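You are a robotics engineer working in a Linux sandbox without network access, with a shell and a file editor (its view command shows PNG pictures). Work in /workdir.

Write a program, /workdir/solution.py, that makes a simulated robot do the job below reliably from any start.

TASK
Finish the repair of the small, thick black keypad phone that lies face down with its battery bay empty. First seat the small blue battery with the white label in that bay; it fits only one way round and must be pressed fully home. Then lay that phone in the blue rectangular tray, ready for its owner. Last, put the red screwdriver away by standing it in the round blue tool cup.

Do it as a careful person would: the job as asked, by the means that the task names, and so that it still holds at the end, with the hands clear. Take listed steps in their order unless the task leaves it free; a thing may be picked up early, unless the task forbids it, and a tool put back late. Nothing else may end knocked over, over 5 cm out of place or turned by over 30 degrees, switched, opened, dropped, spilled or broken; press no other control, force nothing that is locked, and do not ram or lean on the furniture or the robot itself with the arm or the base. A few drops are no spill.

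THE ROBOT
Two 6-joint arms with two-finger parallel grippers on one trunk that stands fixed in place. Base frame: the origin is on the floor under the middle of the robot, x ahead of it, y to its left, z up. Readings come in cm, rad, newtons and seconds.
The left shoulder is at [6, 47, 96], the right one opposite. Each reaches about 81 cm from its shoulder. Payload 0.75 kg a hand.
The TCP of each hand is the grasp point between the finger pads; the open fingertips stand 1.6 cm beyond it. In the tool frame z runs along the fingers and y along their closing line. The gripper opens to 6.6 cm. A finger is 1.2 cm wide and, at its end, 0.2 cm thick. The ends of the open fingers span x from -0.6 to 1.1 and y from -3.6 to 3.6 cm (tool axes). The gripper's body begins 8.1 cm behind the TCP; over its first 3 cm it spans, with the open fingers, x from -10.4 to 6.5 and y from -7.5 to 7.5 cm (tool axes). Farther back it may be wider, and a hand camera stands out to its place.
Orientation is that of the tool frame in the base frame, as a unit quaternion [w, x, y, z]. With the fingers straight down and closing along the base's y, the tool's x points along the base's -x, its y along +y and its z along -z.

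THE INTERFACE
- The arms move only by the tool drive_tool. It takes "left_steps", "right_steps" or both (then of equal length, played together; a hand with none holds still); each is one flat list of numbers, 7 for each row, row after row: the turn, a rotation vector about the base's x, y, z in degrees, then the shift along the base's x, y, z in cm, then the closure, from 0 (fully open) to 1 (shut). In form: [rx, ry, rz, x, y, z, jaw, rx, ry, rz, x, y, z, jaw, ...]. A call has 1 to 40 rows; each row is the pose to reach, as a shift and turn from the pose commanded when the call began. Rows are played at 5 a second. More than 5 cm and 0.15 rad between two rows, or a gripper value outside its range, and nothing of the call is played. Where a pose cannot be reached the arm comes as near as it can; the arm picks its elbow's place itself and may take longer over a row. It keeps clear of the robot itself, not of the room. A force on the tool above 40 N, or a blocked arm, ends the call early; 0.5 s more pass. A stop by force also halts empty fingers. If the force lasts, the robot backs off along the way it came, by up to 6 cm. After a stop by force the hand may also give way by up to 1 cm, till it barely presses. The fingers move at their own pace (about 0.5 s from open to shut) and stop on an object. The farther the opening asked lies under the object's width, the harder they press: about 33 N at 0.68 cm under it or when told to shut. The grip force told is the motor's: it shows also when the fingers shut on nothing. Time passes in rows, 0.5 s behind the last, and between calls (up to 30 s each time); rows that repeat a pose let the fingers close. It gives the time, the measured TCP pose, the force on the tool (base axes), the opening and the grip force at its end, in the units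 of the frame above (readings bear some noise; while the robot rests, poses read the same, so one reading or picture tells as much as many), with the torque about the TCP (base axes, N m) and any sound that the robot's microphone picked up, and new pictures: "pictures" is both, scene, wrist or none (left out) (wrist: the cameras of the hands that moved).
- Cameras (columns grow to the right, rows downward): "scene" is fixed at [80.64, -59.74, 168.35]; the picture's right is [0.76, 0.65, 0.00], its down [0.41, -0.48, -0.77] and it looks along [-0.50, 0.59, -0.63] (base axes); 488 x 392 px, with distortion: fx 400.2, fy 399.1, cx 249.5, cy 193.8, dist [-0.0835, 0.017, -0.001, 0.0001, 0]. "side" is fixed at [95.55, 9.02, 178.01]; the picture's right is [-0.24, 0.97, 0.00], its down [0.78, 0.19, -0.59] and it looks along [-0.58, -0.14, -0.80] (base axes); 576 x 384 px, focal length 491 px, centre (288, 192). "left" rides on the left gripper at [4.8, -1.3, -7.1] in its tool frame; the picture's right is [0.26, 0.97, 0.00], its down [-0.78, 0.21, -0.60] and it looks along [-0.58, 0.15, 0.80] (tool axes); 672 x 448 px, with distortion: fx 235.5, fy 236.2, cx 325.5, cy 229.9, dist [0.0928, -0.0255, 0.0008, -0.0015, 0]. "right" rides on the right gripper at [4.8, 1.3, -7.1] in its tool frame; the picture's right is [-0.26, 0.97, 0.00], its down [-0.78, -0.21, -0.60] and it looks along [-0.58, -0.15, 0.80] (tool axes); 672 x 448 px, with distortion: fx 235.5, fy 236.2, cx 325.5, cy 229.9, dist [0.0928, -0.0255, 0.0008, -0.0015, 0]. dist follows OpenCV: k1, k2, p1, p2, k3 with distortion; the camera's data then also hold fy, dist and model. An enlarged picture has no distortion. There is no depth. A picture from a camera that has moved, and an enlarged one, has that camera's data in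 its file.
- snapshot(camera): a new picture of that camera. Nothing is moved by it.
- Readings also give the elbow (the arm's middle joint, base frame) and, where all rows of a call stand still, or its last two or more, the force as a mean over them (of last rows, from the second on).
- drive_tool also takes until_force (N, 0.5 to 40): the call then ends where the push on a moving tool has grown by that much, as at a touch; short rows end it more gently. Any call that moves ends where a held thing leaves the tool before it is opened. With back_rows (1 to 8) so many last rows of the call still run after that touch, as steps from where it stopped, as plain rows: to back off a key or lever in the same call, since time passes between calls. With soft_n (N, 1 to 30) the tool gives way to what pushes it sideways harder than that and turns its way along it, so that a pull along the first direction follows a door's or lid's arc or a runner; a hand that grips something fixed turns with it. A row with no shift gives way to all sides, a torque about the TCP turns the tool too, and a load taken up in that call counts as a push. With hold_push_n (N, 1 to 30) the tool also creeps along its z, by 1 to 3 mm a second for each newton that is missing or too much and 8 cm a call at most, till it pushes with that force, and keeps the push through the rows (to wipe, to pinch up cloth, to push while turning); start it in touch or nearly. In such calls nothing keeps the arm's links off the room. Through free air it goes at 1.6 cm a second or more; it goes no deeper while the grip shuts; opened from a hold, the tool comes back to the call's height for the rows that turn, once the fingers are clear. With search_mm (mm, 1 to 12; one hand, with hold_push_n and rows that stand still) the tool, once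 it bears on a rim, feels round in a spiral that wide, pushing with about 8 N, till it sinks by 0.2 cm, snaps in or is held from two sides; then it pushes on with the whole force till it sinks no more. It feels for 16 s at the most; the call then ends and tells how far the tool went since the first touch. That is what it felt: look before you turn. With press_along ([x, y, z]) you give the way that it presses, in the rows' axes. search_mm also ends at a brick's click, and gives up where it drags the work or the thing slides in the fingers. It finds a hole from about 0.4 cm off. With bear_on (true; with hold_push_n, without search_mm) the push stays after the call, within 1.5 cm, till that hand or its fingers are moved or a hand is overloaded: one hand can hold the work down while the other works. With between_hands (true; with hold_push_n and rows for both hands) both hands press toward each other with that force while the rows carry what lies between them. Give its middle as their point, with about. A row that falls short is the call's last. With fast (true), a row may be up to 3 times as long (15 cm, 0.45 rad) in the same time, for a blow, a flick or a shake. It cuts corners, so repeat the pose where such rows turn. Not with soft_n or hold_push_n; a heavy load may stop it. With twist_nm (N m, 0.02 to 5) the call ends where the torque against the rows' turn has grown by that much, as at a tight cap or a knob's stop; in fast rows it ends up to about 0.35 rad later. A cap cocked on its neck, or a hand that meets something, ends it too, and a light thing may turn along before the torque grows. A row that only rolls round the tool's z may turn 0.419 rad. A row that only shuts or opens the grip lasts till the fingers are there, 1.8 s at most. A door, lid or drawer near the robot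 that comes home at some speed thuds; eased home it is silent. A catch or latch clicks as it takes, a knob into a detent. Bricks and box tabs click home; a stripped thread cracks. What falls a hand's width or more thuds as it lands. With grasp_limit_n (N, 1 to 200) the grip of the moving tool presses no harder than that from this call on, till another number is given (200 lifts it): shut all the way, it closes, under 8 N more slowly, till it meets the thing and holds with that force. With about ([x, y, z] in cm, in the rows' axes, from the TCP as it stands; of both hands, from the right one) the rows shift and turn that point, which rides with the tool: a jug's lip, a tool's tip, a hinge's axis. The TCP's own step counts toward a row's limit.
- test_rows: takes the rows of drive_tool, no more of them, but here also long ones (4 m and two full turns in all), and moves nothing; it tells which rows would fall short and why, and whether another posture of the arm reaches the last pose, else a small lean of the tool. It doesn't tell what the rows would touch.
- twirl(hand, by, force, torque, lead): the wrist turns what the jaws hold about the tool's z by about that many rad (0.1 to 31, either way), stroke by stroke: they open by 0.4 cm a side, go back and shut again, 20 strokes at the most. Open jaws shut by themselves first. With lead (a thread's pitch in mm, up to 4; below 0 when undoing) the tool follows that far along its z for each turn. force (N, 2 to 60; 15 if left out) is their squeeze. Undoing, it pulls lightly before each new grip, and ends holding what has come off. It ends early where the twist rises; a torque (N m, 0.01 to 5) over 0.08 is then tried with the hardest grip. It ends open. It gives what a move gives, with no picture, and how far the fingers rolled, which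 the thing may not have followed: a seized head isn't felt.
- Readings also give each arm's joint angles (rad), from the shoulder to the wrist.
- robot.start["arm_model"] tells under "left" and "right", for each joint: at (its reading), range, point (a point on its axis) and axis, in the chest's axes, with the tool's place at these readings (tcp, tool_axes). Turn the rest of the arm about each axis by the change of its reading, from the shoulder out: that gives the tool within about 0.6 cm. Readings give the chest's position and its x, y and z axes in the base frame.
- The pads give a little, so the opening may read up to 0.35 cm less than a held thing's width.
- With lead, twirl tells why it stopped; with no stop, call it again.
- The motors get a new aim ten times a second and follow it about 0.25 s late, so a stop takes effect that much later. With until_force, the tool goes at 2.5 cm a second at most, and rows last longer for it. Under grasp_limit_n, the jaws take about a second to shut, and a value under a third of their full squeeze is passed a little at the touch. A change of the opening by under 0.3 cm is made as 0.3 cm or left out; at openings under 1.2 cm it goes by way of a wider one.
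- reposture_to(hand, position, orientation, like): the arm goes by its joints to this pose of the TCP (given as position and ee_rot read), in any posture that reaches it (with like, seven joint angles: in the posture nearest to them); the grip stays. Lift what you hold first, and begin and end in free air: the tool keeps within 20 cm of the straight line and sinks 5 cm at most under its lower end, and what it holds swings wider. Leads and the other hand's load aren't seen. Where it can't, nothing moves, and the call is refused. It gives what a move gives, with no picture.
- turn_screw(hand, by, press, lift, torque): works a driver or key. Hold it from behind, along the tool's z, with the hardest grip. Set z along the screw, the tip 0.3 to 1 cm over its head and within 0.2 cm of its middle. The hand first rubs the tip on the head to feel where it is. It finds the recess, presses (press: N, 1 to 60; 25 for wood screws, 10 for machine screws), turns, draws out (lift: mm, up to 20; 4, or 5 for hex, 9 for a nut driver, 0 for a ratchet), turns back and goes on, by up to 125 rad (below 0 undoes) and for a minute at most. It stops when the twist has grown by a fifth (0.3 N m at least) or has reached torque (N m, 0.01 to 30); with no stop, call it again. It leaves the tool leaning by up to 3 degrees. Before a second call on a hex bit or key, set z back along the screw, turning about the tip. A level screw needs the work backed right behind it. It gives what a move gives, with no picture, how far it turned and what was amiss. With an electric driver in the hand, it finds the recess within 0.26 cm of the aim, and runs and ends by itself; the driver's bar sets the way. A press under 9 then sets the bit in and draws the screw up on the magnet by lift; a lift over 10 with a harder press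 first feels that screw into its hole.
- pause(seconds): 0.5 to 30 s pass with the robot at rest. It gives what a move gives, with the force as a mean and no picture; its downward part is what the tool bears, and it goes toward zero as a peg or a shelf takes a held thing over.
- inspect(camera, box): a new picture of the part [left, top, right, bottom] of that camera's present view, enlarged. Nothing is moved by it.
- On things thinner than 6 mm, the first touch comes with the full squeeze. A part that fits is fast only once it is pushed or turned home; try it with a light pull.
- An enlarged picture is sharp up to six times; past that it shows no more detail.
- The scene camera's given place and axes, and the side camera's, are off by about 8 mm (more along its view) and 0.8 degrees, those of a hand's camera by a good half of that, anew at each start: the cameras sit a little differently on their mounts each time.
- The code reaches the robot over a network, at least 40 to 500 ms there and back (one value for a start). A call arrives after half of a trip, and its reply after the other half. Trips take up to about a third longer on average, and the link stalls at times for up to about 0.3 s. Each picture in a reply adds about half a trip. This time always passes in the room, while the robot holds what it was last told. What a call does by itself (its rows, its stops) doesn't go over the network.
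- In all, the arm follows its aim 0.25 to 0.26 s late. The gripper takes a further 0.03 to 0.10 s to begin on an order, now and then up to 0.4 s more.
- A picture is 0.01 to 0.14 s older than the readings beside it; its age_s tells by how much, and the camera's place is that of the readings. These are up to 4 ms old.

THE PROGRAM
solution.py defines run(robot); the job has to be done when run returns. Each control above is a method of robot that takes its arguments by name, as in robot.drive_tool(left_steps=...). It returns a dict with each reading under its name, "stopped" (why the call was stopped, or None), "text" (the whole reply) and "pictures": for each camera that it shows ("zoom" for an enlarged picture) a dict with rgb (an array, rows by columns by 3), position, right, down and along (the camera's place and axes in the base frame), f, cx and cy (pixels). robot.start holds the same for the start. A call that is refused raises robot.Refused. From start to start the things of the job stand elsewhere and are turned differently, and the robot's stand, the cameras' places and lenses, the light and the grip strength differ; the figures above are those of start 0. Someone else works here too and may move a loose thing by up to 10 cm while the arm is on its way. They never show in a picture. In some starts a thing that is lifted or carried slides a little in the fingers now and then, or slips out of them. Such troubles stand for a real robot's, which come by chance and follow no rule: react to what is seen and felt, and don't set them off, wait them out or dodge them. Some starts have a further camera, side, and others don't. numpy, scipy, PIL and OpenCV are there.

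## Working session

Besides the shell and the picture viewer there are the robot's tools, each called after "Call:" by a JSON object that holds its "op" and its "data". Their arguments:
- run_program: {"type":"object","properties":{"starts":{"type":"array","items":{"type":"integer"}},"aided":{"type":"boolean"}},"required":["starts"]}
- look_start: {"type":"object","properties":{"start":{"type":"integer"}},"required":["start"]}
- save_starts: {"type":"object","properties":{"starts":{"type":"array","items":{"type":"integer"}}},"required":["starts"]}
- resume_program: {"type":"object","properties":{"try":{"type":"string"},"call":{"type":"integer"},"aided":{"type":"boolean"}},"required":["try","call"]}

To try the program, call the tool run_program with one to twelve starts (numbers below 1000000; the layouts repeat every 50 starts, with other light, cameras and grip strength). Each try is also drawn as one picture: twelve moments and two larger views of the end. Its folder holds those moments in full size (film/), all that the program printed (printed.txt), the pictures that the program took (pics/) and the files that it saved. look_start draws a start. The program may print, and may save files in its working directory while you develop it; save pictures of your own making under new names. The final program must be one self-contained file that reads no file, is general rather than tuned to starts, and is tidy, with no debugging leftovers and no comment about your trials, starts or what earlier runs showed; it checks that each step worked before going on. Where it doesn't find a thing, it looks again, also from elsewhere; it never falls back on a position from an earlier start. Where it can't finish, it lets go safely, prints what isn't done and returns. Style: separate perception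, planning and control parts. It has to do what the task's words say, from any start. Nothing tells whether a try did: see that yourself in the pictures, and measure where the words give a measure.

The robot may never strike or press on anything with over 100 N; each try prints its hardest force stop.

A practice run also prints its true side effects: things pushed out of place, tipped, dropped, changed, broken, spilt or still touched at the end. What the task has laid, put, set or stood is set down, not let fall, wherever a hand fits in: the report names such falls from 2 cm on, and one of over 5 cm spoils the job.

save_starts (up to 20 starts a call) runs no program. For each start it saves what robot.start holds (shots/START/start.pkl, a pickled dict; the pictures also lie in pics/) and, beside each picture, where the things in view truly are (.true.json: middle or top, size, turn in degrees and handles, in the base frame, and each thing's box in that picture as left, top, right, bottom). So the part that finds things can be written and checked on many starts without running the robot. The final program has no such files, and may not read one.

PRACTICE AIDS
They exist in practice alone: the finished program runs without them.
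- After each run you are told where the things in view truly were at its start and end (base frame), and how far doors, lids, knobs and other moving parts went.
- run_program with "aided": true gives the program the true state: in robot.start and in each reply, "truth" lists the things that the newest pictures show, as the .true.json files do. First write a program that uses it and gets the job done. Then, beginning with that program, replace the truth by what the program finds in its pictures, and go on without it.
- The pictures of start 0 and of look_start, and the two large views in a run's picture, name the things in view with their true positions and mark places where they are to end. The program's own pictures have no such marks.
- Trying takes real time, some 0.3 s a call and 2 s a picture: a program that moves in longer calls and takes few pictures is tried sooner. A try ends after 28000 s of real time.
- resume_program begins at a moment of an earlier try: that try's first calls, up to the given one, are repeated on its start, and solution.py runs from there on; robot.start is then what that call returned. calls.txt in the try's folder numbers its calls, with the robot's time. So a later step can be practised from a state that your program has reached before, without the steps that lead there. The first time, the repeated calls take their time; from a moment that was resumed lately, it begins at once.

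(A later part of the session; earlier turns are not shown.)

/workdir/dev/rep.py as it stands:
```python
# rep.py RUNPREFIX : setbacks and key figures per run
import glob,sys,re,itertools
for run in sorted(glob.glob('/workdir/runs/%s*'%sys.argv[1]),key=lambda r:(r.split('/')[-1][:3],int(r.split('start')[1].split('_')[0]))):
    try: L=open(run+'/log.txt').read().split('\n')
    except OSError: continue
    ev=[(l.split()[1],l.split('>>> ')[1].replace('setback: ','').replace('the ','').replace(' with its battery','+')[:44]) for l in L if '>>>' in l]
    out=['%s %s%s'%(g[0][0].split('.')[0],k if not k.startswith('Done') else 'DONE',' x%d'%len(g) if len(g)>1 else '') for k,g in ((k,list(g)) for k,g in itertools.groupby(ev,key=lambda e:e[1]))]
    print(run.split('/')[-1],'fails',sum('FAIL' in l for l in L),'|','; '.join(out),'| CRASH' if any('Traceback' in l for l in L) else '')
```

Call:
{"op": "run_program", "data": {"starts": [1,2,3,5,6,7,12,13], "aided": true}}

```text
start 1: the program ran to its end; ended at 425 s after 254 calls; force stops 1, the hardest at 40 N; side effects: none; picture: runs/016_start1/film.png
truly, at the start (base frame, cm): keypad phone middle [42.2, -19.6, 90.7], turned 91.0 degrees; blue parts tray middle [42.1, 5.9, 91.7], turned -30.0 degrees; red screwdriver middle [43.9, -9.8, 90.5], turned 73.0 degrees; blue tool cup middle [66.1, -7.5, 94.3], turned -90.0 degrees; swivel cap middle [49.4, -11.5, 90.6], turned to -0.0 degrees (shut 0.0, open 360.0); blue battery middle [49.0, -33.0, 90.3], turned -90.0 degrees; phone battery middle [64.2, -22.1, 90.7], turned -36.0 degrees
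truly, at the end (base frame, cm): keypad phone middle [42.3, 6.1, 91.1], turned -30.0 degrees; blue parts tray middle [42.1, 5.9, 91.7], turned -30.0 degrees; red screwdriver middle [68.0, -7.6, 95.7], turned 101.0 degrees; blue tool cup middle [66.1, -7.5, 94.3], turned -90.0 degrees
truly, parts that move: swivel cap turns from 0 (shut) to 360 (open) degrees: -0 at the start, -0 to -0 on the way, -0 at the end; power button slides from 0 (shut) to 1 (open) mm: -0 at the start, -0 to -0 on the way, -0 at the end; swivel cap turns from 0 (shut) to 360 (open) degrees: -0 at the start, -1.4 to -0 on the way, -1.4 at the end; swivel cap turns from 0 (shut) to 360 (open) degrees: 0 at the start, 0 to 0 on the way, 0 at the end; tweezers leg turns from 0 (shut) to 3 (open) degrees: 3 at the start, 3 to 3 on the way, 3 at the end; swivel cap turns from 0 (shut) to 360 (open) degrees: -1.4 at the start, -1.4 to -1.4 on the way, -1.4 at the end; swivel cap turns from 0 (shut) to 360 (open) degrees: -1.4 at the start, -1.4 to -1.4 on the way, -1.4 at the end; tweezers leg turns from 0 (shut) to 3 (open) degrees: 3 at the start, 3 to 3 on the way, 3 at the end
Done: the battery is home, the phone lies in the tray and the screwdriver stands in the cup.

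start 2: the program ran to its end; ended at 491 s after 237 calls; force stops 1, the hardest at 40 N; side effects: none; picture: runs/016_start2/film.png
truly, at the start (base frame, cm): keypad phone middle [36.6, -8.8, 90.7], turned -88.0 degrees; blue parts tray middle [33.0, 19.2, 91.7], turned -167.0 degrees; red screwdriver middle [40.7, 4.7, 90.5], turned 36.0 degrees; blue tool cup middle [54.2, 10.3, 94.3], turned 50.0 degrees; swivel cap middle [44.1, 0.1, 90.6], turned to -0.0 degrees (shut 0.0, open 360.0); blue battery middle [44.0, -23.0, 90.3], turned -90.0 degrees; phone battery middle [59.2, -12.1, 90.7], turned -36.0 degrees; silver middle frame middle [54.6, 26.2, 90.3], turned -2.0 degrees; opened phone middle [59.9, -11.1, 90.8], turned -36.0 degrees; red work mat top [61.3, -22.3, 90.3], turned -90.0 degrees
truly, at the end (base frame, cm): keypad phone middle [33.1, 19.1, 91.1], turned 13.0 degrees; blue parts tray middle [33.0, 19.2, 91.7], turned -167.0 degrees; red screwdriver middle [53.8, 10.2, 94.9], turned -176.0 degrees; blue tool cup middle [54.2, 10.3, 94.3], turned 50.0 degrees; blue battery middle [33.4, 17.6, 91.5], turned 13.0 degrees; silver middle frame middle [54.6, 26.2, 90.3], turned -2.0 degrees; old screen middle [61.0, -41.5, 90.1], turned -91.0 degrees; plum 6.5 inch screen guard middle [60.0, -31.4, 90.0], turned -77.0 degrees; white glue tube middle [62.0, -41.2, 91.4], turned -78.0 degrees
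truly, parts that move: swivel cap turns from 0 (shut) to 360 (open) degrees: -0 at the start, -0 to -0 on the way, -0 at the end; power button slides from 0 (shut) to 1 (open) mm: -0 at the start, -0 to -0 on the way, -0 at the end; swivel cap turns from 0 (shut) to 360 (open) degrees: -0 at the start, -0 to -0 on the way, -0 at the end; swivel cap turns from 0 (shut) to 360 (open) degrees: 0 at the start, 0 to 0 on the way, 0 at the end; tweezers leg turns from 0 (shut) to 3 (open) degrees: 3 at the start, 3 to 3 on the way, 3 at the end; swivel cap turns from 0 (shut) to 360 (open) degrees: -0 at the start, -0 to -0 on the way, -0 at the end; swivel cap turns from 0 (shut) to 360 (open) degrees: -0 at the start, -0 to -0 on the way, -0 at the end; swivel cap turns from 0 (shut) to 360 (open) degrees: -0 at the start, -0 to -0 on the way, -0 at the end
Done: the battery is home, the phone lies in the tray and the screwdriver stands in the cup.

start 3: the program ran to its end; ended at 259 s after 153 calls; force stops 0; side effects: none; picture: runs/016_start3/film.png
truly, at the start (base frame, cm): keypad phone middle [35.3, -1.0, 90.7], turned 8.0 degrees; blue parts tray middle [34.9, 29.6, 91.7], turned -36.0 degrees; red screwdriver middle [32.3, 8.8, 90.5], turned -93.0 degrees; blue tool cup middle [54.1, 18.9, 94.3], turned -80.0 degrees; swivel cap middle [26.5, 9.0, 90.6], turned to -0.0 degrees (shut 0.0, open 360.0); silver middle frame middle [54.6, 36.2, 90.3], turned -2.0 degrees; torch box lid middle [67.6, -41.6, 95.3], turned to -0.0 degrees (shut 0.0, open 105.0); old screen middle [61.1, -31.5, 90.1], turned -91.0 degrees; white glue tube middle [62.0, -31.1, 91.4], turned -78.0 degrees; head torch middle [67.5, -41.8, 92.3], turned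 -84.0 degrees; blue battery middle [44.0, -13.0, 90.3], turned -90.0 degrees
truly, at the end (base frame, cm): keypad phone middle [34.8, 29.3, 91.1], turned -36.0 degrees; blue parts tray middle [34.9, 29.6, 91.7], turned -36.0 degrees; red screwdriver middle [54.3, 18.9, 94.9], turned 24.0 degrees; blue tool cup middle [54.1, 18.9, 94.3], turned -79.0 degrees; blue battery middle [33.9, 28.1, 91.5], turned -35.0 degrees; silver middle frame middle [54.6, 36.2, 90.3], turned -2.0 degrees; swivel cap middle [56.0, 15.8, 99.4], turned to -1.1 degrees (shut 0.0, open 360.0); old screen middle [61.1, -31.5, 90.1], turned -91.0 degrees; white glue tube middle [62.0, -31.1, 91.4], turned -78.0 degrees
truly, parts that move: swivel cap turns from 0 (shut) to 360 (open) degrees: -0 at the start, -1.1 to -0 on the way, -1.1 at the end; torch box lid turns from 0 (shut) to 105 (open) degrees: -0 at the start, -0 to -0 on the way, -0 at the end; swivel cap turns from 0 (shut) to 360 (open) degrees: -0 at the start, -0 to -0 on the way, -0 at the end; swivel cap turns from 0 (shut) to 360 (open) degrees: 0 at the start, 0 to 0 on the way, 0 at the end; tweezers leg turns from 0 (shut) to 3 (open) degrees: 3 at the start, 3 to 3 on the way, 3 at the end; power button slides from 0 (shut) to 1 (open) mm: -0 at the start, -0 to -0 on the way, -0 at the end; swivel cap turns from 0 (shut) to 360 (open) degrees: -0.9 at the start, -0.9 to -0.9 on the way, -0.9 at the end; swivel cap turns from 0 (shut) to 360 (open) degrees: -0.9 at the start, -0.9 to -0.9 on the way, -0.9 at the end
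Done: the battery is home, the phone lies in the tray and the screwdriver stands in the cup.

start 5: the program ran to its end; ended at 245 s after 136 calls; force stops 0; side effects: none; picture: runs/016_start5/film.png
truly, at the start (base frame, cm): keypad phone middle [32.6, -3.9, 90.7], turned -38.0 degrees; blue parts tray middle [36.9, 24.8, 91.7], turned -129.0 degrees; red screwdriver middle [47.0, 7.0, 90.5], turned -168.0 degrees; blue tool cup middle [64.3, 8.4, 94.3], turned -86.0 degrees; swivel cap middle [45.8, 12.6, 90.6], turned to -0.0 degrees (shut 0.0, open 360.0); silver middle frame middle [54.6, 31.2, 90.3], turned -2.0 degrees; blue battery middle [44.0, -18.0, 90.3], turned -90.0 degrees; old screen middle [61.1, -36.5, 90.1], turned -91.0 degrees; white glue tube middle [62.0, -36.1, 91.4], turned -78.0 degrees; torch box lid middle [67.6, -46.6, 95.3], turned to -0.0 degrees (shut 0.0, open 105.0); head torch middle [67.5, -46.8, 92.3], turned -84.0 degrees; plum 6.5 inch screen guard middle [60.0, -26.4, 90.0], turned -77.0 degrees; clear torch box middle [67.6, -46.7, 92.3], turned -84.0 degrees
truly, at the end (base frame, cm): keypad phone middle [36.9, 24.8, 91.1], turned -129.0 degrees; blue parts tray middle [36.9, 24.8, 91.7], turned -129.0 degrees; red screwdriver middle [64.3, 8.3, 94.9], turned 81.0 degrees; blue tool cup middle [64.3, 8.4, 94.3], turned -86.0 degrees; blue battery middle [35.7, 25.8, 91.5], turned -129.0 degrees; silver middle frame middle [54.6, 31.2, 90.3], turned -2.0 degrees; old screen middle [61.1, -36.5, 90.1], turned -91.0 degrees; white glue tube middle [62.0, -36.1, 91.4], turned -78.0 degrees; plum 6.5 inch screen guard middle [60.0, -26.4, 90.0], turned -77.0 degrees
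truly, parts that move: swivel cap turns from 0 (shut) to 360 (open) degrees: -0 at the start, -0 to -0 on the way, -0 at the end; torch box lid turns from 0 (shut) to 105 (open) degrees: -0 at the start, -0 to -0 on the way, -0 at the end; power button slides from 0 (shut) to 1 (open) mm: -0 at the start, -0 to -0 on the way, -0 at the end; swivel cap turns from 0 (shut) to 360 (open) degrees: -0 at the start, -0 to -0 on the way, -0 at the end; swivel cap turns from 0 (shut) to 360 (open) degrees: 0 at the start, 0 to 0 on the way, 0 at the end; tweezers leg turns from 0 (shut) to 3 (open) degrees: 3 at the start, 3 to 3 on the way, 3 at the end; swivel cap turns from 0 (shut) to 360 (open) degrees: 0.4 at the start, 0.4 to 0.4 on the way, 0.4 at the end; swivel cap turns from 0 (shut) to 360 (open) degrees: 0.4 at the start, 0.4 to 0.4 on the way, 0.4 at the end
Done: the battery is home, the phone lies in the tray and the screwdriver stands in the cup.

start 6: the program ran to its end; ended at 1653 s after 1100 calls; force stops 1, the hardest at 40 N; side effects: none; picture: runs/016_start6/film.png
truly, at the start (base frame, cm): keypad phone middle [48.4, 3.0, 90.7], turned 2.0 degrees; blue parts tray middle [37.8, 19.6, 91.7], turned 157.0 degrees; red screwdriver middle [37.3, 7.8, 90.5], turned 110.0 degrees; blue tool cup middle [66.1, 12.5, 94.3], turned -90.0 degrees; swivel cap middle [42.7, 9.8, 90.6], turned to -0.0 degrees (shut 0.0, open 360.0); silver middle frame middle [59.6, 36.2, 90.3], turned -2.0 degrees
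truly, at the end (base frame, cm): keypad phone middle [42.9, -2.2, 90.7], turned -148.0 degrees; blue parts tray middle [37.8, 19.6, 91.7], turned 157.0 degrees; red screwdriver middle [37.2, 8.0, 90.5], turned 113.0 degrees; blue tool cup middle [66.1, 12.5, 94.3], turned -90.0 degrees; swivel cap middle [42.5, 10.3, 90.6], turned to -0.0 degrees (shut 0.0, open 360.0); silver middle frame middle [59.6, 36.2, 90.3], turned -2.0 degrees
truly, parts that move: swivel cap turns from 0 (shut) to 360 (open) degrees: -0 at the start, -0 to -0 on the way, -0 at the end; swivel cap turns from 0 (shut) to 360 (open) degrees: -0 at the start, -0 to -0 on the way, -0 at the end; swivel cap turns from 0 (shut) to 360 (open) degrees: 0 at the start, 0 to 0 on the way, 0 at the end; tweezers leg turns from 0 (shut) to 3 (open) degrees: 3 at the start, 3 to 3 on the way, 3 at the end; power button slides from 0 (shut) to 1 (open) mm: -0 at the start, -0 to -0 on the way, -0 at the end; left board screw turns from 0 (shut) to 1080 (open) degrees: 0 at the start, 0 to 0 on the way, 0 at the end; swivel cap turns from 0 (shut) to 360 (open) degrees: -0 at the start, -0 to -0 on the way, -0 at the end; torch box lid turns from 0 (shut) to 105 (open) degrees: -0 at the start, -0 to -0 on the way, -0 at the end
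Not done: laying the phone in the tray, standing the screwdriver in the cup; cannot find the phone with its battery

start 7: the program ran to its end; ended at 979 s after 508 calls; force stops 0; side effects: keypad phone on the floor; keypad phone/battery on the floor; keypad phone was dropped, not set down; picture: runs/016_start7/film.png
truly, at the start (base frame, cm): keypad phone middle [37.0, -6.8, 90.7], turned -124.0 degrees; blue parts tray middle [31.9, 16.0, 91.7], turned 64.0 degrees; red screwdriver middle [45.8, 7.6, 90.5], turned -164.0 degrees; blue tool cup middle [53.8, 12.2, 94.3], turned 17.0 degrees; swivel cap middle [44.2, 13.1, 90.6], turned to -0.0 degrees (shut 0.0, open 360.0); blue battery middle [44.0, -18.0, 90.3], turned -90.0 degrees; old screen middle [61.1, -36.5, 90.1], turned -91.0 degrees; white glue tube middle [62.0, -36.1, 91.4], turned -78.0 degrees; torch box lid middle [67.6, -46.6, 95.3], turned to -0.0 degrees (shut 0.0, open 105.0); head torch middle [67.5, -46.8, 92.3], turned -84.0 degrees; silver middle frame middle [54.6, 31.2, 90.3], turned -2.0 degrees; plum 6.5 inch screen guard middle [60.0, -26.4, 90.0], turned -77.0 degrees; clear torch box middle [67.6, -46.7, 92.3], turned -84.0 degrees
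truly, at the end (base frame, cm): keypad phone middle [37.2, 11.1, 0.7], turned -170.0 degrees; blue parts tray middle [32.2, 16.2, 91.7], turned 66.0 degrees; red screwdriver middle [45.8, 7.6, 90.5], turned -164.0 degrees; blue tool cup middle [53.8, 12.2, 94.3], turned 17.0 degrees; silver middle frame middle [54.6, 31.2, 90.3], turned -2.0 degrees; swivel cap middle [44.2, 13.1, 90.6], turned to -0.0 degrees (shut 0.0, open 360.0); old screen middle [61.1, -36.5, 90.1], turned -91.0 degrees; white glue tube middle [62.0, -36.1, 91.4], turned -78.0 degrees; plum 6.5 inch screen guard middle [60.0, -26.4, 90.0], turned -77.0 degrees
truly, parts that move: swivel cap turns from 0 (shut) to 360 (open) degrees: -0 at the start, -0 to -0 on the way, -0 at the end; torch box lid turns from 0 (shut) to 105 (open) degrees: -0 at the start, -0 to -0 on the way, -0 at the end; swivel cap turns from 0 (shut) to 360 (open) degrees: -0 at the start, -0 to -0 on the way, -0 at the end; swivel cap turns from 0 (shut) to 360 (open) degrees: 0 at the start, 0 to 0 on the way, 0 at the end; tweezers leg turns from 0 (shut) to 3 (open) degrees: 3 at the start, 3 to 3 on the way, 3 at the end; power button slides from 0 (shut) to 1 (open) mm: -0 at the start, -0 to -0 on the way, -0 at the end; pliers handle turns from 0 (shut) to 44 (open) degrees: -0 at the start, -0 to -0 on the way, -0 at the end
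Not done: laying the phone in the tray, standing the screwdriver in the cup; cannot find the phone with its battery

start 12: the program ran to its end; ended at 330 s after 189 calls; force stops 0; side effects: none; picture: runs/016_start12/film.png
truly, at the start (base frame, cm): keypad phone middle [39.2, -17.9, 90.7], turned -9.0 degrees; blue parts tray middle [44.4, 23.2, 91.7], turned 74.0 degrees; red screwdriver middle [46.0, -0.7, 90.5], turned 98.0 degrees; blue tool cup middle [58.3, 5.2, 94.3], turned 142.0 degrees; blue battery middle [49.0, -23.0, 90.3], turned -90.0 degrees; swivel cap middle [51.7, 0.1, 90.6], turned to -0.0 degrees (shut 0.0, open 360.0)
truly, at the end (base frame, cm): keypad phone middle [44.8, 23.2, 91.1], turned -106.0 degrees; blue parts tray middle [44.4, 23.2, 91.7], turned 74.0 degrees; red screwdriver middle [58.3, 5.3, 94.9], turned 75.0 degrees; blue tool cup middle [58.3, 5.2, 94.3], turned 142.0 degrees; blue battery middle [43.3, 23.6, 91.5], turned -106.0 degrees
truly, parts that move: swivel cap turns from 0 (shut) to 360 (open) degrees: -0 at the start, -0 to -0 on the way, -0 at the end; power button slides from 0 (shut) to 1 (open) mm: -0 at the start, -0 to -0 on the way, -0 at the end; swivel cap turns from 0 (shut) to 360 (open) degrees: -0 at the start, -0 to -0 on the way, -0 at the end; swivel cap turns from 0 (shut) to 360 (open) degrees: 0 at the start, 0 to 0 on the way, 0 at the end; tweezers leg turns from 0 (shut) to 3 (open) degrees: 3 at the start, 3 to 3 on the way, 3 at the end; swivel cap turns from 0 (shut) to 360 (open) degrees: -1.2 at the start, -1.2 to -1.2 on the way, -1.2 at the end; swivel cap turns from 0 (shut) to 360 (open) degrees: -1.2 at the start, -1.2 to -1.2 on the way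, -1.2 at the end; swivel cap turns from 0 (shut) to 360 (open) degrees: -1.2 at the start, -1.2 to -1.2 on the way, -1.2 at the end
Done: the battery is home, the phone lies in the tray and the screwdriver stands in the cup.

start 13: the program ran to its end; ended at 145 s after 78 calls; force stops 0; side effects: none; picture: runs/016_start13/film.png
truly, at the start (base frame, cm): keypad phone middle [45.4, -4.4, 90.7], turned 101.0 degrees; blue parts tray middle [43.5, 28.8, 91.7], turned 5.0 degrees; red screwdriver middle [45.6, 18.6, 90.5], turned 88.0 degrees; blue tool cup middle [64.3, 8.3, 94.3], turned -91.0 degrees; swivel cap middle [51.4, 18.4, 90.6], turned to -0.0 degrees (shut 0.0, open 360.0); blue battery middle [49.0, -18.0, 90.3], turned -90.0 degrees; silver middle frame middle [59.6, 31.2, 90.3], turned -2.0 degrees
truly, at the end (base frame, cm): keypad phone middle [39.8, -5.3, 90.7], turned -164.0 degrees; blue parts tray middle [43.5, 28.8, 91.7], turned 5.0 degrees; red screwdriver middle [45.6, 18.6, 90.5], turned 88.0 degrees; blue tool cup middle [64.3, 8.3, 94.3], turned -91.0 degrees; swivel cap middle [51.4, 18.4, 90.6], turned to -0.0 degrees (shut 0.0, open 360.0); silver middle frame middle [59.6, 31.2, 90.3], turned -2.0 degrees; blue battery middle [47.0, -10.4, 91.0], turned -133.0 degrees
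truly, parts that move: swivel cap turns from 0 (shut) to 360 (open) degrees: -0 at the start, -0 to -0 on the way, -0 at the end; swivel cap turns from 0 (shut) to 360 (open) degrees: -0 at the start, -0 to -0 on the way, -0 at the end; swivel cap turns from 0 (shut) to 360 (open) degrees: 0 at the start, 0 to 0 on the way, 0 at the end; tweezers leg turns from 0 (shut) to 3 (open) degrees: 3 at the start, 3 to 3 on the way, 3 at the end; right board screw turns from 0 (shut) to 1080 (open) degrees: 0 at the start, 0 to 0 on the way, 0 at the end; power button slides from 0 (shut) to 1 (open) mm: -0 at the start, -0 to -0 on the way, -0 at the end
Not done: seating the battery, laying the phone in the tray, standing the screwdriver in the cup; no grip brings the battery there
```

```bash
cd /workdir/dev; python rep.py 016
```

```text
016_start1 fails 1 | 42 battery slipped out of fingers; 78 grip missed battery; 104 right arm was stopped: stopped in row 4 (rig; 323 no grip brings screwdriver there; 359 screwdriver slipped out of fingers; 414 DONE 
016_start2 fails 7 | 335 cup has moved x2; 386 right arm was stopped: stopped in row 4 (rig; 406 cup has moved x3; 478 DONE 
016_start3 fails 2 | 42 battery slipped out of fingers; 251 DONE 
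016_start5 fails 0 | 233 DONE 
016_start6 fails 51 | 26 no grip brings phone there; 87 no grip brings battery there; 189 phone has moved; 221 phone is lost from sight x6; 448 left arm was stopped: stopped in row 5 (left; 576 cannot find phone+ x9; 1646 Not done: laying phone in tray, standing scr 
016_start7 fails 2 | 163 phone+ slipped out of fingers x2; 313 cannot find phone+ x8; 972 Not done: laying phone in tray, standing scr 
016_start12 fails 0 | 319 DONE 
016_start13 fails 4 | 93 battery slipped out of fingers; 129 no grip brings battery there x9; 129 Not done: seating battery, laying phone in t 
```

```bash
cd /workdir; cat src/p3_planning.py
```

```text
# ---------------------------------------------------------------- planning: arm and hand

class Kinematics:
    """An arm as waist, shoulder, elbow and a spherical wrist (roll, pitch, roll)."""
    easy = np.array([(-1.9, -0.5, 0.9, -1.6, 0.5, -2.45), (1.9, 1.5, 2.1, 1.6, 1.7, 2.45)])
    margin = np.array([(0.5, 0.5, 0.26, 1.0, 0.3, 0.4), (0.5, 0.3, 0.3, 1.0, 0.3, 0.4)])

    def __init__(self, start, side):
        model = start["arm_model"][side]
        points = np.array(model["point"])
        self.shoulder = points[1] + start["chest position"]
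        self.upper = np.linalg.norm(points[3] - points[1])
        self.fore = np.linalg.norm(points[5] - points[3])
        self.hand = np.linalg.norm(model["tcp"] - points[5])

    def forward(self, joints):
        waist, lean, bend, twist, pitch, roll = joints
        elbow = shift(*self.shoulder) @ turn("z", waist) @ turn("y", lean) @ shift(z=self.upper)
        wrist = elbow @ turn("y", bend) @ shift(z=self.fore)
        return wrist @ turn("z", twist) @ turn("y", pitch) @ turn("z", roll) @ shift(z=self.hand)

    def joints(self, poses):
        """The joints for a pose or an array of poses; the arm is stretched where they are too far."""
        wrist = poses[..., :3, 3] - self.hand * poses[..., :3, 2] - self.shoulder
        x, y, z = np.moveaxis(wrist, -1, 0)
        cosine = (x * x + y * y + z * z - self.upper ** 2 - self.fore ** 2) / (2 * self.upper * self.fore)
        bend = np.arccos(np.clip(cosine, -1, 1))
        waist = np.arctan2(y, x)
        lean = np.arctan2(np.hypot(x, y), z) - np.arctan2(self.fore * np.sin(bend), self.upper + self.fore * np.cos(bend))
        slope = lean + bend
        across = np.stack([-np.sin(waist), np.cos(waist), 0 * waist], -1)
        along = np.stack([np.cos(waist) * np.sin(slope), np.sin(waist) * np.sin(slope), np.cos(slope)], -1)
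        rest = np.stack([np.cross(across, along), across, along], -2) @ poses[..., :3, :3]
        return np.stack([waist, lean, bend, np.arctan2(rest[..., 1, 2], rest[..., 0, 2]),
                         np.arccos(np.clip(rest[..., 2, 2], -1, 1)), np.arctan2(rest[..., 2, 1], -rest[..., 2, 0])], -1)

    def strain(self, poses, slack=1.0):
        """0 for easy poses, about 1 near a limit, infinite beyond `slack` times the margin."""
        joints = self.joints(poses)
        excess = np.maximum(np.maximum((self.easy[0] - joints) / self.margin[0], (joints - self.easy[1]) / self.margin[1]), 0)
        return np.where(excess.max(-1) > slack, np.inf, np.sum(excess ** 2, -1))


FULL_OPENING = 6.6
FINGERTIP = np.array([0.43, 0.0, 1.6])
FINGER_SECTIONS = np.array([(1.6, -0.15, 1.0, 0.2), (-3.3, -1.5, 2.2, 2.1), (-5.0, -2.85, 2.85, 2.5), (-7.0, -2.1, 2.1, 2.6)])
HAND_BODY = np.vstack([box(np.linspace(-2.1, 2.1, 3), np.linspace(-7.6, 7.6, 9), (-7.2, -10)),
                       box(np.linspace(2, 6.5, 3), np.linspace(-2.6, 2.6, 3), (-6.8, -9.4)),
                       box(np.linspace(-11, -4, 4), np.linspace(-2.8, 2.8, 3), (-9.4, -14)),
                       box((-4, 4), (-3.5, 3.5), (-13, -17, -21, -24))])


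def finger_points(opening, side, depths):
    """The corners of a finger's cross-sections at these values of the tool's z."""
    z, *columns = FINGER_SECTIONS[::-1].T
    sections = zip(depths, *(np.interp(depths, z, column) for column in columns))
    return np.vstack([box((low, high), side * (opening / 2 + np.array([0, thickness])), [depth])
                      for depth, low, high, thickness in sections])


def finger_hulls(opening):
    return [finger_points(opening, side, depths) for side in (-1, 1) for depths in ((1.6, -3.3), (-3.3, -5.0))]


def outline_points(shape):
    """Points on the faces of a shape's bounding box, in its own frame."""
    low, high = shape.corners.min(0), shape.corners.max(0)
    return box(*(np.linspace(a, b, int((b - a) / 1.1) + 2) for a, b in zip(low, high)))


@dataclass
class Hand:
    """What a hand carries through the room: its opening, a held shape and that shape's pose in the tool frame."""
    opening: float = FULL_OPENING
    load: Shape = None
    grip: np.ndarray = None

    def tips(self):
        """Points of the fingers and the load."""
        points = [finger_points(self.opening, side, np.linspace(1.6, -7, 15)) for side in (-1, 1)]
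        return np.vstack(points + ([apply(self.grip, outline_points(self.load))] if self.load else []))

    def hulls(self):
        return finger_hulls(self.opening) + ([apply(self.grip, self.load.corners)] if self.load else [])


# ---------------------------------------------------------------- planning: clearance and routes

def distance_to(shape, points, hollow):
    """How far points, given in a shape's frame, are from it; 0 within."""
    extent = np.abs(shape.corners).max(0)
    dx, dy = np.moveaxis(np.abs(points[..., :2]) - extent[:2] + shape.rounding, -1, 0)
    outside = np.hypot(np.maximum(dx, 0), np.maximum(dy, 0)) + np.minimum(np.maximum(dx, dy), 0) - shape.rounding
    inside = -outside - (shape.wall if hollow else np.inf)
    return np.hypot(np.maximum(np.maximum(outside, inside), 0), np.maximum(points[..., 2] - extent[2], 0))


def carried(poses, points):
    """Points of the tool frame as they lie for each of several tool poses."""
    return points @ np.swapaxes(poses[..., :3, :3], -1, -2) + poses[..., None, :3, 3]


def clearance(poses, hand, things):
    """For each tool pose the room around the hand. Its body needs more room, and stays over low clutter."""
    tips, body = carried(poses, hand.tips()), carried(poses, HAND_BODY)
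    room = body[..., 2].min(-1) - COUNTER_Z - 2.0
    for shape, pose in things.items():
        local = inverse(pose)
        room = np.minimum(room, distance_to(shape, apply(local, tips), True).min(-1))
        room = np.minimum(room, distance_to(shape, apply(local, body), False).min(-1) - 0.7)
    return room


def height_of(poses, hand):
    return carried(poses, hand.tips())[..., 2].min(-1) - COUNTER_Z


def between(a, b, count):
    return [a + (b - a) * share for share in np.linspace(0, 1, count + 1)[1:]]


def route(kinematics, start, goal, hand, things):
    """The corners of the lowest clear way between two tool poses, or None. Between them the joints move evenly."""
    ends = np.array([start, goal])
    joints, heights = kinematics.joints(ends), height_of(ends, hand)
    radii = np.linalg.norm(ends[:, :2, 3] - kinematics.shoulder[:2], axis=1)
    distance, angle = gap(start, goal)
    length = distance + 10 * angle
    needed = min(0.6 + 0.06 * length, 2.0)
    allowed = np.minimum(clearance(ends, hand, things), needed) - 0.15
    for height in (-np.inf if length < 7 else 2.5, 3.5, 5, 7, 9, 11, 14, 18, 23):
        raised = joints - np.outer(np.maximum(height - heights, 0) / radii, (0, 1, 0, 0, 0, 0))
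        legs = [between(joints[0], raised[0], 6), between(*raised, int(length) + 4), between(raised[1], joints[1], 6)]
        poses = [np.array([kinematics.forward(point) for point in leg]) for leg in legs]
        limits = (allowed[0], max(allowed.min(), 0.05) if length < 7 else needed - 0.15, max(allowed[1], 0.05))
        if all(clearance(leg, hand, things).min() >= limit for leg, limit in zip(poses, limits)):
            return [kinematics.forward(point) for point in raised] + [goal]
    return None


def viewpoint(arm, shown, work, things, doubt, lowest):
    """A tool pose near `work`, turned like it and at least `lowest` higher, that shows some shapes at their poses well.

    The greater the doubt about their place, the more a full view counts against the way to go.
    """
    eye, span = arm.eye(), 1.0 + 0.5 * min(doubt, 2.0) + max(np.ptp(shape.corners[:, 2]) for shape in shown) / 8
    offsets = box(np.arange(-8, 9) * span, np.arange(-8, 9) * span, lowest + np.array([0, 0.8, 2, 3.5, 5.5, 8]) * span)
    poses = np.tile(work, (len(offsets), 1, 1))
    poses[:, :3, 3] += offsets

    def shares(shape, pose, error):
        edges = shape.edges(apply(inverse(pose) @ shift(z=lowest) @ work, eye.eye))
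        points = apply(pose, edges[:, :3] + error) - offsets[:, None]
        return share_seen(edges, eye.shows(eye.project(apply(inverse(work), points)), 8))

    share = np.mean([np.min([shares(shape, pose, error) for shape, pose in shown.items()], 0)
                     for error in ((doubt, 0, 0), (-doubt, 0, 0), (0, doubt, 0), (0, -doubt, 0))], 0)
    way = np.linalg.norm(offsets * (1, 1, 0.6), axis=1)
    costs = way + 0.3 * arm.strain(poses, 1.4) - (10 + 20 * doubt) * np.sqrt(np.minimum(share, 0.9))
    for index in np.argsort(costs)[:400]:
        high_enough = np.hypot(*offsets[index, :2]) < 4 or height_of(poses[index], arm.hand) > 2.2
        if np.isfinite(costs[index]) and high_enough and clearance(poses[index], arm.hand, things) > 0.3 + 0.6 * doubt:
            return poses[index]
    return None


# ---------------------------------------------------------------- planning: holds, goals and detours

@dataclass
class Handling:
    """How a thing is gripped: its width, the opening to come with, where along it, and how low the fingertips go.

    The first of the places and depths are the best.
    """
    width: float
    opening: float
    places: tuple
    depths: tuple
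    tilt_cost: float


PHONE_HANDLING = Handling(5.2, FULL_OPENING, (-0.2, -1.5, -3.0, -4.2), (0.3, 0.55, 0.8), 1.5)
HANDLING = {BATTERY: Handling(3.9, 5.2, (0.0, -1.3, 1.3, -2.4, 2.4), (0.1, 0.19, 0.28), 5.0),
            PHONE: PHONE_HANDLING, LOADED_PHONE: PHONE_HANDLING,
            SCREWDRIVER: Handling(0.9, 2.4, (-3.8, -4.4, -2.8, -1.3, 0.0), (-0.45, -0.3), 0.5)}


def hold_at(y, depth, yaw, tilt):
    """A tool pose in a thing's frame, with the fingertips' lower corner at a depth. The camera's side goes down by `tilt`."""
    return shift(0, y, depth + 0.55 * abs(np.sin(tilt))) @ turn("z", yaw) @ turn("y", np.pi - tilt) @ shift(*-FINGERTIP)


def holds_of(shape, places=None, depths=None, rolls=(0.0, 0.2, -0.2)):
    """The ways to grip a thing across, at so many of its places and depths, and what each costs."""
    handling, holds, costs = HANDLING[shape], [], []
    for y, depth, roll, yaw, tilt in itertools.product(handling.places[:places], handling.depths[:depths], rolls,
                                                       (np.pi / 2, -np.pi / 2), np.radians(np.arange(-30, 40, 6))):
        middle = shift(z=depth + 0.6 * abs(roll))
        holds.append(middle @ turn("y", roll) @ hold_at(y, 0, yaw, tilt))
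        costs.append(0.5 * abs(y - handling.places[0]) + handling.tilt_cost * tilt ** 2 + 10 * abs(roll)
                     + 8 * (depth - handling.depths[0]))
    return np.array(holds), np.array(costs)


@dataclass
class Destination:
    """Where a thing may go: poses in the frame of a base (None: the room), their costs, and the way down to them."""
    base: Shape
    poses: np.ndarray
    costs: np.ndarray
    rise: float

    def goals(self, things):
        return things[self.base] @ self.poses if self.base else self.poses


def standing_in_cup():
    choices = list(itertools.product(np.radians(np.arange(0, 360, 12)), np.radians((-14, -7, 0, 7, 14, 21)), (0.7, 1.4)))
    upright = turn("z", np.pi / 2) @ turn("x", -np.pi / 2) @ shift(y=-SCREWDRIVER.tip)
    poses = [turn("z", heading) @ shift(-4 * np.tan(lean), 0, CUP.floor + drop) @ turn("y", lean) @ upright
             for heading, lean, drop in choices]
    return Destination(CUP, np.array(poses), np.array([8 * (lean - 0.08) ** 2 + drop for _, lean, drop in choices]), 9.0)


def on_counter(pose):
    return Destination(None, pose[None], np.zeros(1), 2.5)


IN_BAY = Destination(PHONE, PHONE.seat[None], np.zeros(1), 2.5)
IN_TRAY = Destination(TRAY, np.array([shift(z=TRAY.floor) @ turn("z", yaw) for yaw in (0, np.pi)]), np.zeros(2), 4.3)
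IN_CUP = standing_in_cup()


@dataclass
class Transfer:
    """A thing's way in one grip: the tool's pose in its frame, and its last pose in the frame of the destination's base."""
    arm: object
    hold: np.ndarray
    goal: np.ndarray
    cost: float


def reach_costs(arm, poses, holds, rise, slack=1.0):
    """The cost of being at a thing and over it, for each of its poses (rows) and each hold (columns)."""
    tools = poses[:, None] @ holds
    return arm.strain(tools, slack) + 0.5 * arm.strain(shift(z=rise) @ tools, max(slack, 1.3))


def crowding(tools, hand, things, least, up=np.array([0, 0, 1])):
    """The cost of little room for tool poses and the way down to them."""
    room = np.min([clearance(shift(*rise * up) @ tools, hand, things) for rise in (0, 1.5, 4)], 0)
    return np.where(room < least, np.inf, 0.8 / np.maximum(room, 0.1))


def without(things, *shapes):
    return {shape: pose for shape, pose in things.items() if shape not in shapes}


def supports_of(shape, pose, things):
    """The things that a thing at this pose lies on, lies in or leans against."""
    points = apply(pose, outline_points(shape) * (0.7 if tilt_of(pose) < 0.13 else 1.1)) * (1, 1, 0)
    others = {} if shape in (TRAY, CUP) else without(things, shape, BATTERY, SCREWDRIVER)
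    return [other for other, place in others.items() if distance_to(other, apply(inverse(place), points), False).min() == 0]


def riders_of(shape, things):
    return [other for other, pose in things.items() if shape in supports_of(other, pose, things)]


def lies_flat(shape, pose):
    return abs(pose[2, 3] - COUNTER_Z - shape.rest_height) < 0.05 and tilt_of(pose) < 0.01


def grips_of(shape, things):
    """The holds for picking a thing up where it lies, and their costs. One that doesn't lie flat takes any that fits."""
    pose, hand = things[shape], Hand(HANDLING[shape].opening)
    if lies_flat(shape, pose):
        (holds, costs), least = holds_of(shape, 4, 1) if shape is SCREWDRIVER else holds_of(shape, 3, 1, [0.0]), 0.3
    else:
        (holds, costs), least = holds_of(shape), 0.04
    costs = costs + crowding(pose @ holds, hand, without(things, shape), least, pose[:3, 2])
    usable = np.isfinite(costs) & (height_of(pose @ holds, hand) > -0.15)
    return holds[usable], costs[usable]


def plan_transfer(arms, shape, destination, things, former=None):
    """The cheapest way to bring a thing to a destination in one grip, or None.

    A held thing keeps its grip, and holds like that of a former plan are preferred.
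    """
    handling, plans = HANDLING[shape], []
    holder = [arm for arm in arms if arm.hand.load is shape]
    holds, grip_costs = (inverse(holder[0].hand.grip)[None], np.zeros(1)) if holder else grips_of(shape, things)
    if former:
        grip_costs = grip_costs + [2 * gap(hold, former.hold)[1] for hold in holds]
    for arm in holder or arms:
        if holder:
            first, costs = arm.pose[None], grip_costs
        else:
            first = things[shape] @ holds
            costs = grip_costs + reach_costs(arm, things[shape][None], holds, 3.0, 1.2 if former else 1.0)[0]
        goals = destination.goals(things)
        costs = costs + destination.costs[:, None] + reach_costs(arm, goals, holds, destination.rise, 1.35 if holder else 1.2 if former else 1.0)
        costs = costs + 0.05 * np.abs(arm.kinematics.joints(goals[:, None] @ holds) - arm.kinematics.joints(first)).sum(-1)
        order = np.argsort(costs, axis=None)[:600]
        rows, columns = np.unravel_index(order[np.isfinite(costs.flat[order])], costs.shape)
        if len(rows):
            others = without(things, shape, PHONE if destination is IN_BAY else None)
            tools = goals[rows] @ holds[columns]
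            totals = costs[rows, columns] + crowding(tools, Hand(handling.width + 0.5), others, 0.05 if holder else 0.2)
            best = np.argmin(totals)
            plans.append(Transfer(arm, holds[columns[best]], destination.poses[rows[best]], totals[best]))
    return min((plan for plan in plans if np.isfinite(plan.cost)), key=lambda plan: plan.cost, default=None)


def rough_costs(arms, shape, starts, goals, rise):
    """By reach alone, the cost of a transfer from each start, or to each goal if there is but one start."""
    holds, costs = holds_of(shape, 1, 1, [0.0])
    best = np.inf
    for arm in arms:
        there = reach_costs(arm, goals, holds, rise)
        both = costs + reach_costs(arm, starts, holds, 3.0) + (there if len(starts) == 1 else there.min(0))
        best = np.minimum(best, both.min(1))
    return best


def free_spots(shape, things, ground):
    """Flat poses with room around them, on the counter where things have lain or in front of that."""
    low, high = np.min(ground, 0), np.max(ground, 0)
    hull = cv2.convexHull(np.float32([*ground, low, (low[0], high[1])]))
    points = [point for point in itertools.product(np.arange(low[0], high[0], 2.0), np.arange(low[1], high[1], 2.0))
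              if cv2.pointPolygonTest(hull, point, True) > 1.0]
    spots = [flat_pose(x, y, yaw) @ shift(z=shape.rest_height) for x, y in points for yaw in np.radians(np.arange(0, 360, 15))]
    outline = outline_points(shape)
    outline = outline[outline[:, 2] == outline[:, 2].min()]
    spots = np.array([spot for spot in spots if all(cv2.pointPolygonTest(hull, tuple(end), True) > -1.0
                                                    for end in apply(spot, [(0, -6, 0), (0, 6, 0)])[:, :2])]).reshape(-1, 4, 4)
    room = np.full(len(spots), 10.0)
    for other, pose in without(things, shape).items():
        room = np.minimum(room, distance_to(other, apply(inverse(pose), carried(spots, outline)), False).min(-1))
    return spots[room > 2.0], 0.3 * np.maximum(4.0 - room[room > 2.0], 0)


def nearest_spot(arm, things, ground):
    """A free spot near a hand where it can lay its load down, or None."""
    spots, costs = free_spots(arm.hand.load, things, ground)
    tools = spots @ inverse(arm.hand.grip)
    costs = costs + reach_costs(arm, spots, inverse(arm.hand.grip)[None], 2.5, 1.2)[:, 0]
    costs = costs + 0.3 * np.abs(arm.kinematics.joints(tools) - arm.kinematics.joints(arm.pose)) @ (8, 8, 4, 2, 2, 1)
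    order = np.argsort(costs)[:300]
    costs = costs[order] + crowding(tools[order], Hand(), without(things, arm.hand.load), 0.5)
    return spots[order[np.argmin(costs)]] if np.isfinite(costs).any() else None


def plan_touch(arms, pose, yaws, things):
    """An arm and a tool pose, as upright as may be, with the fingertips at a level pose's origin; or None."""
    choices = list(itertools.product(yaws, np.radians(np.arange(-24, 31, 6))))
    holds = np.array([hold_at(0, 0, yaw, tilt) for yaw, tilt in choices])
    tools, plans = pose @ holds, []
    for arm in arms:
        costs = [5 * tilt ** 2 + 0.5 * abs(np.cos(yaw)) + 0.03 * gap(tool, arm.pose)[0] + 0.3 * gap(tool, arm.pose)[1]
                 for (yaw, tilt), tool in zip(choices, tools)]
        costs = costs + reach_costs(arm, pose[None], holds, 3.0, 1.3)[0] + crowding(tools, Hand(), things, 0.3)
        plans.append((costs.min(), arm, tools[np.argmin(costs)]))
    cost, arm, tool = min(plans, key=lambda plan: plan[0])
    return (arm, tool) if np.isfinite(cost) else None


def onward_cost(arms, shape, things):
    """What the transfers cost that are still to come and that depend on where a thing lies."""
    if shape is PHONE:
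        seating, laying = plan_transfer(arms, BATTERY, IN_BAY, things), plan_transfer(arms, PHONE, IN_TRAY, things)
        return (seating.cost if seating else np.inf) + (laying.cost if laying else 8.0)
    plan = plan_transfer(arms, shape, DESTINATIONS[shape], things)
    return plan.cost if plan else np.inf


def plan_detour(arms, shape, things, ground):
    """The best free spot to bring a thing to first, and what the whole then costs."""
    spots, costs = free_spots(shape, things, ground)
    if not len(spots):
        return None, np.inf
    start, destination = things[shape], DESTINATIONS[shape]
    costs = costs + 0.03 * np.linalg.norm((spots - start)[:, :2, 3], axis=1)
    rough = costs + rough_costs(arms, shape, start[None], spots, 2.5)
    onward = rough_costs(arms, shape, spots, destination.goals(things), destination.rise)
    if shape is PHONE:
        onward = np.minimum(onward, 8.0) + rough_costs(arms, BATTERY, things[BATTERY][None], spots @ PHONE.seat, 2.5)
    best = (None, np.inf)
    for rank, index in enumerate(np.argsort(rough + onward)[:120]):
        if not np.isfinite(rough[index] + onward[index]) or rank >= 15 and best[0] is not None:
            break
        first = plan_transfer(arms, shape, on_counter(spots[index]), things)
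        total = first.cost + costs[index] + onward_cost(arms, shape, {**things, shape: spots[index]}) if first else np.inf
        if total < best[1]:
            best = (spots[index], total)
    return best


DESTINATIONS = {BATTERY: IN_BAY, PHONE: IN_TRAY, LOADED_PHONE: IN_TRAY, SCREWDRIVER: IN_CUP}
```

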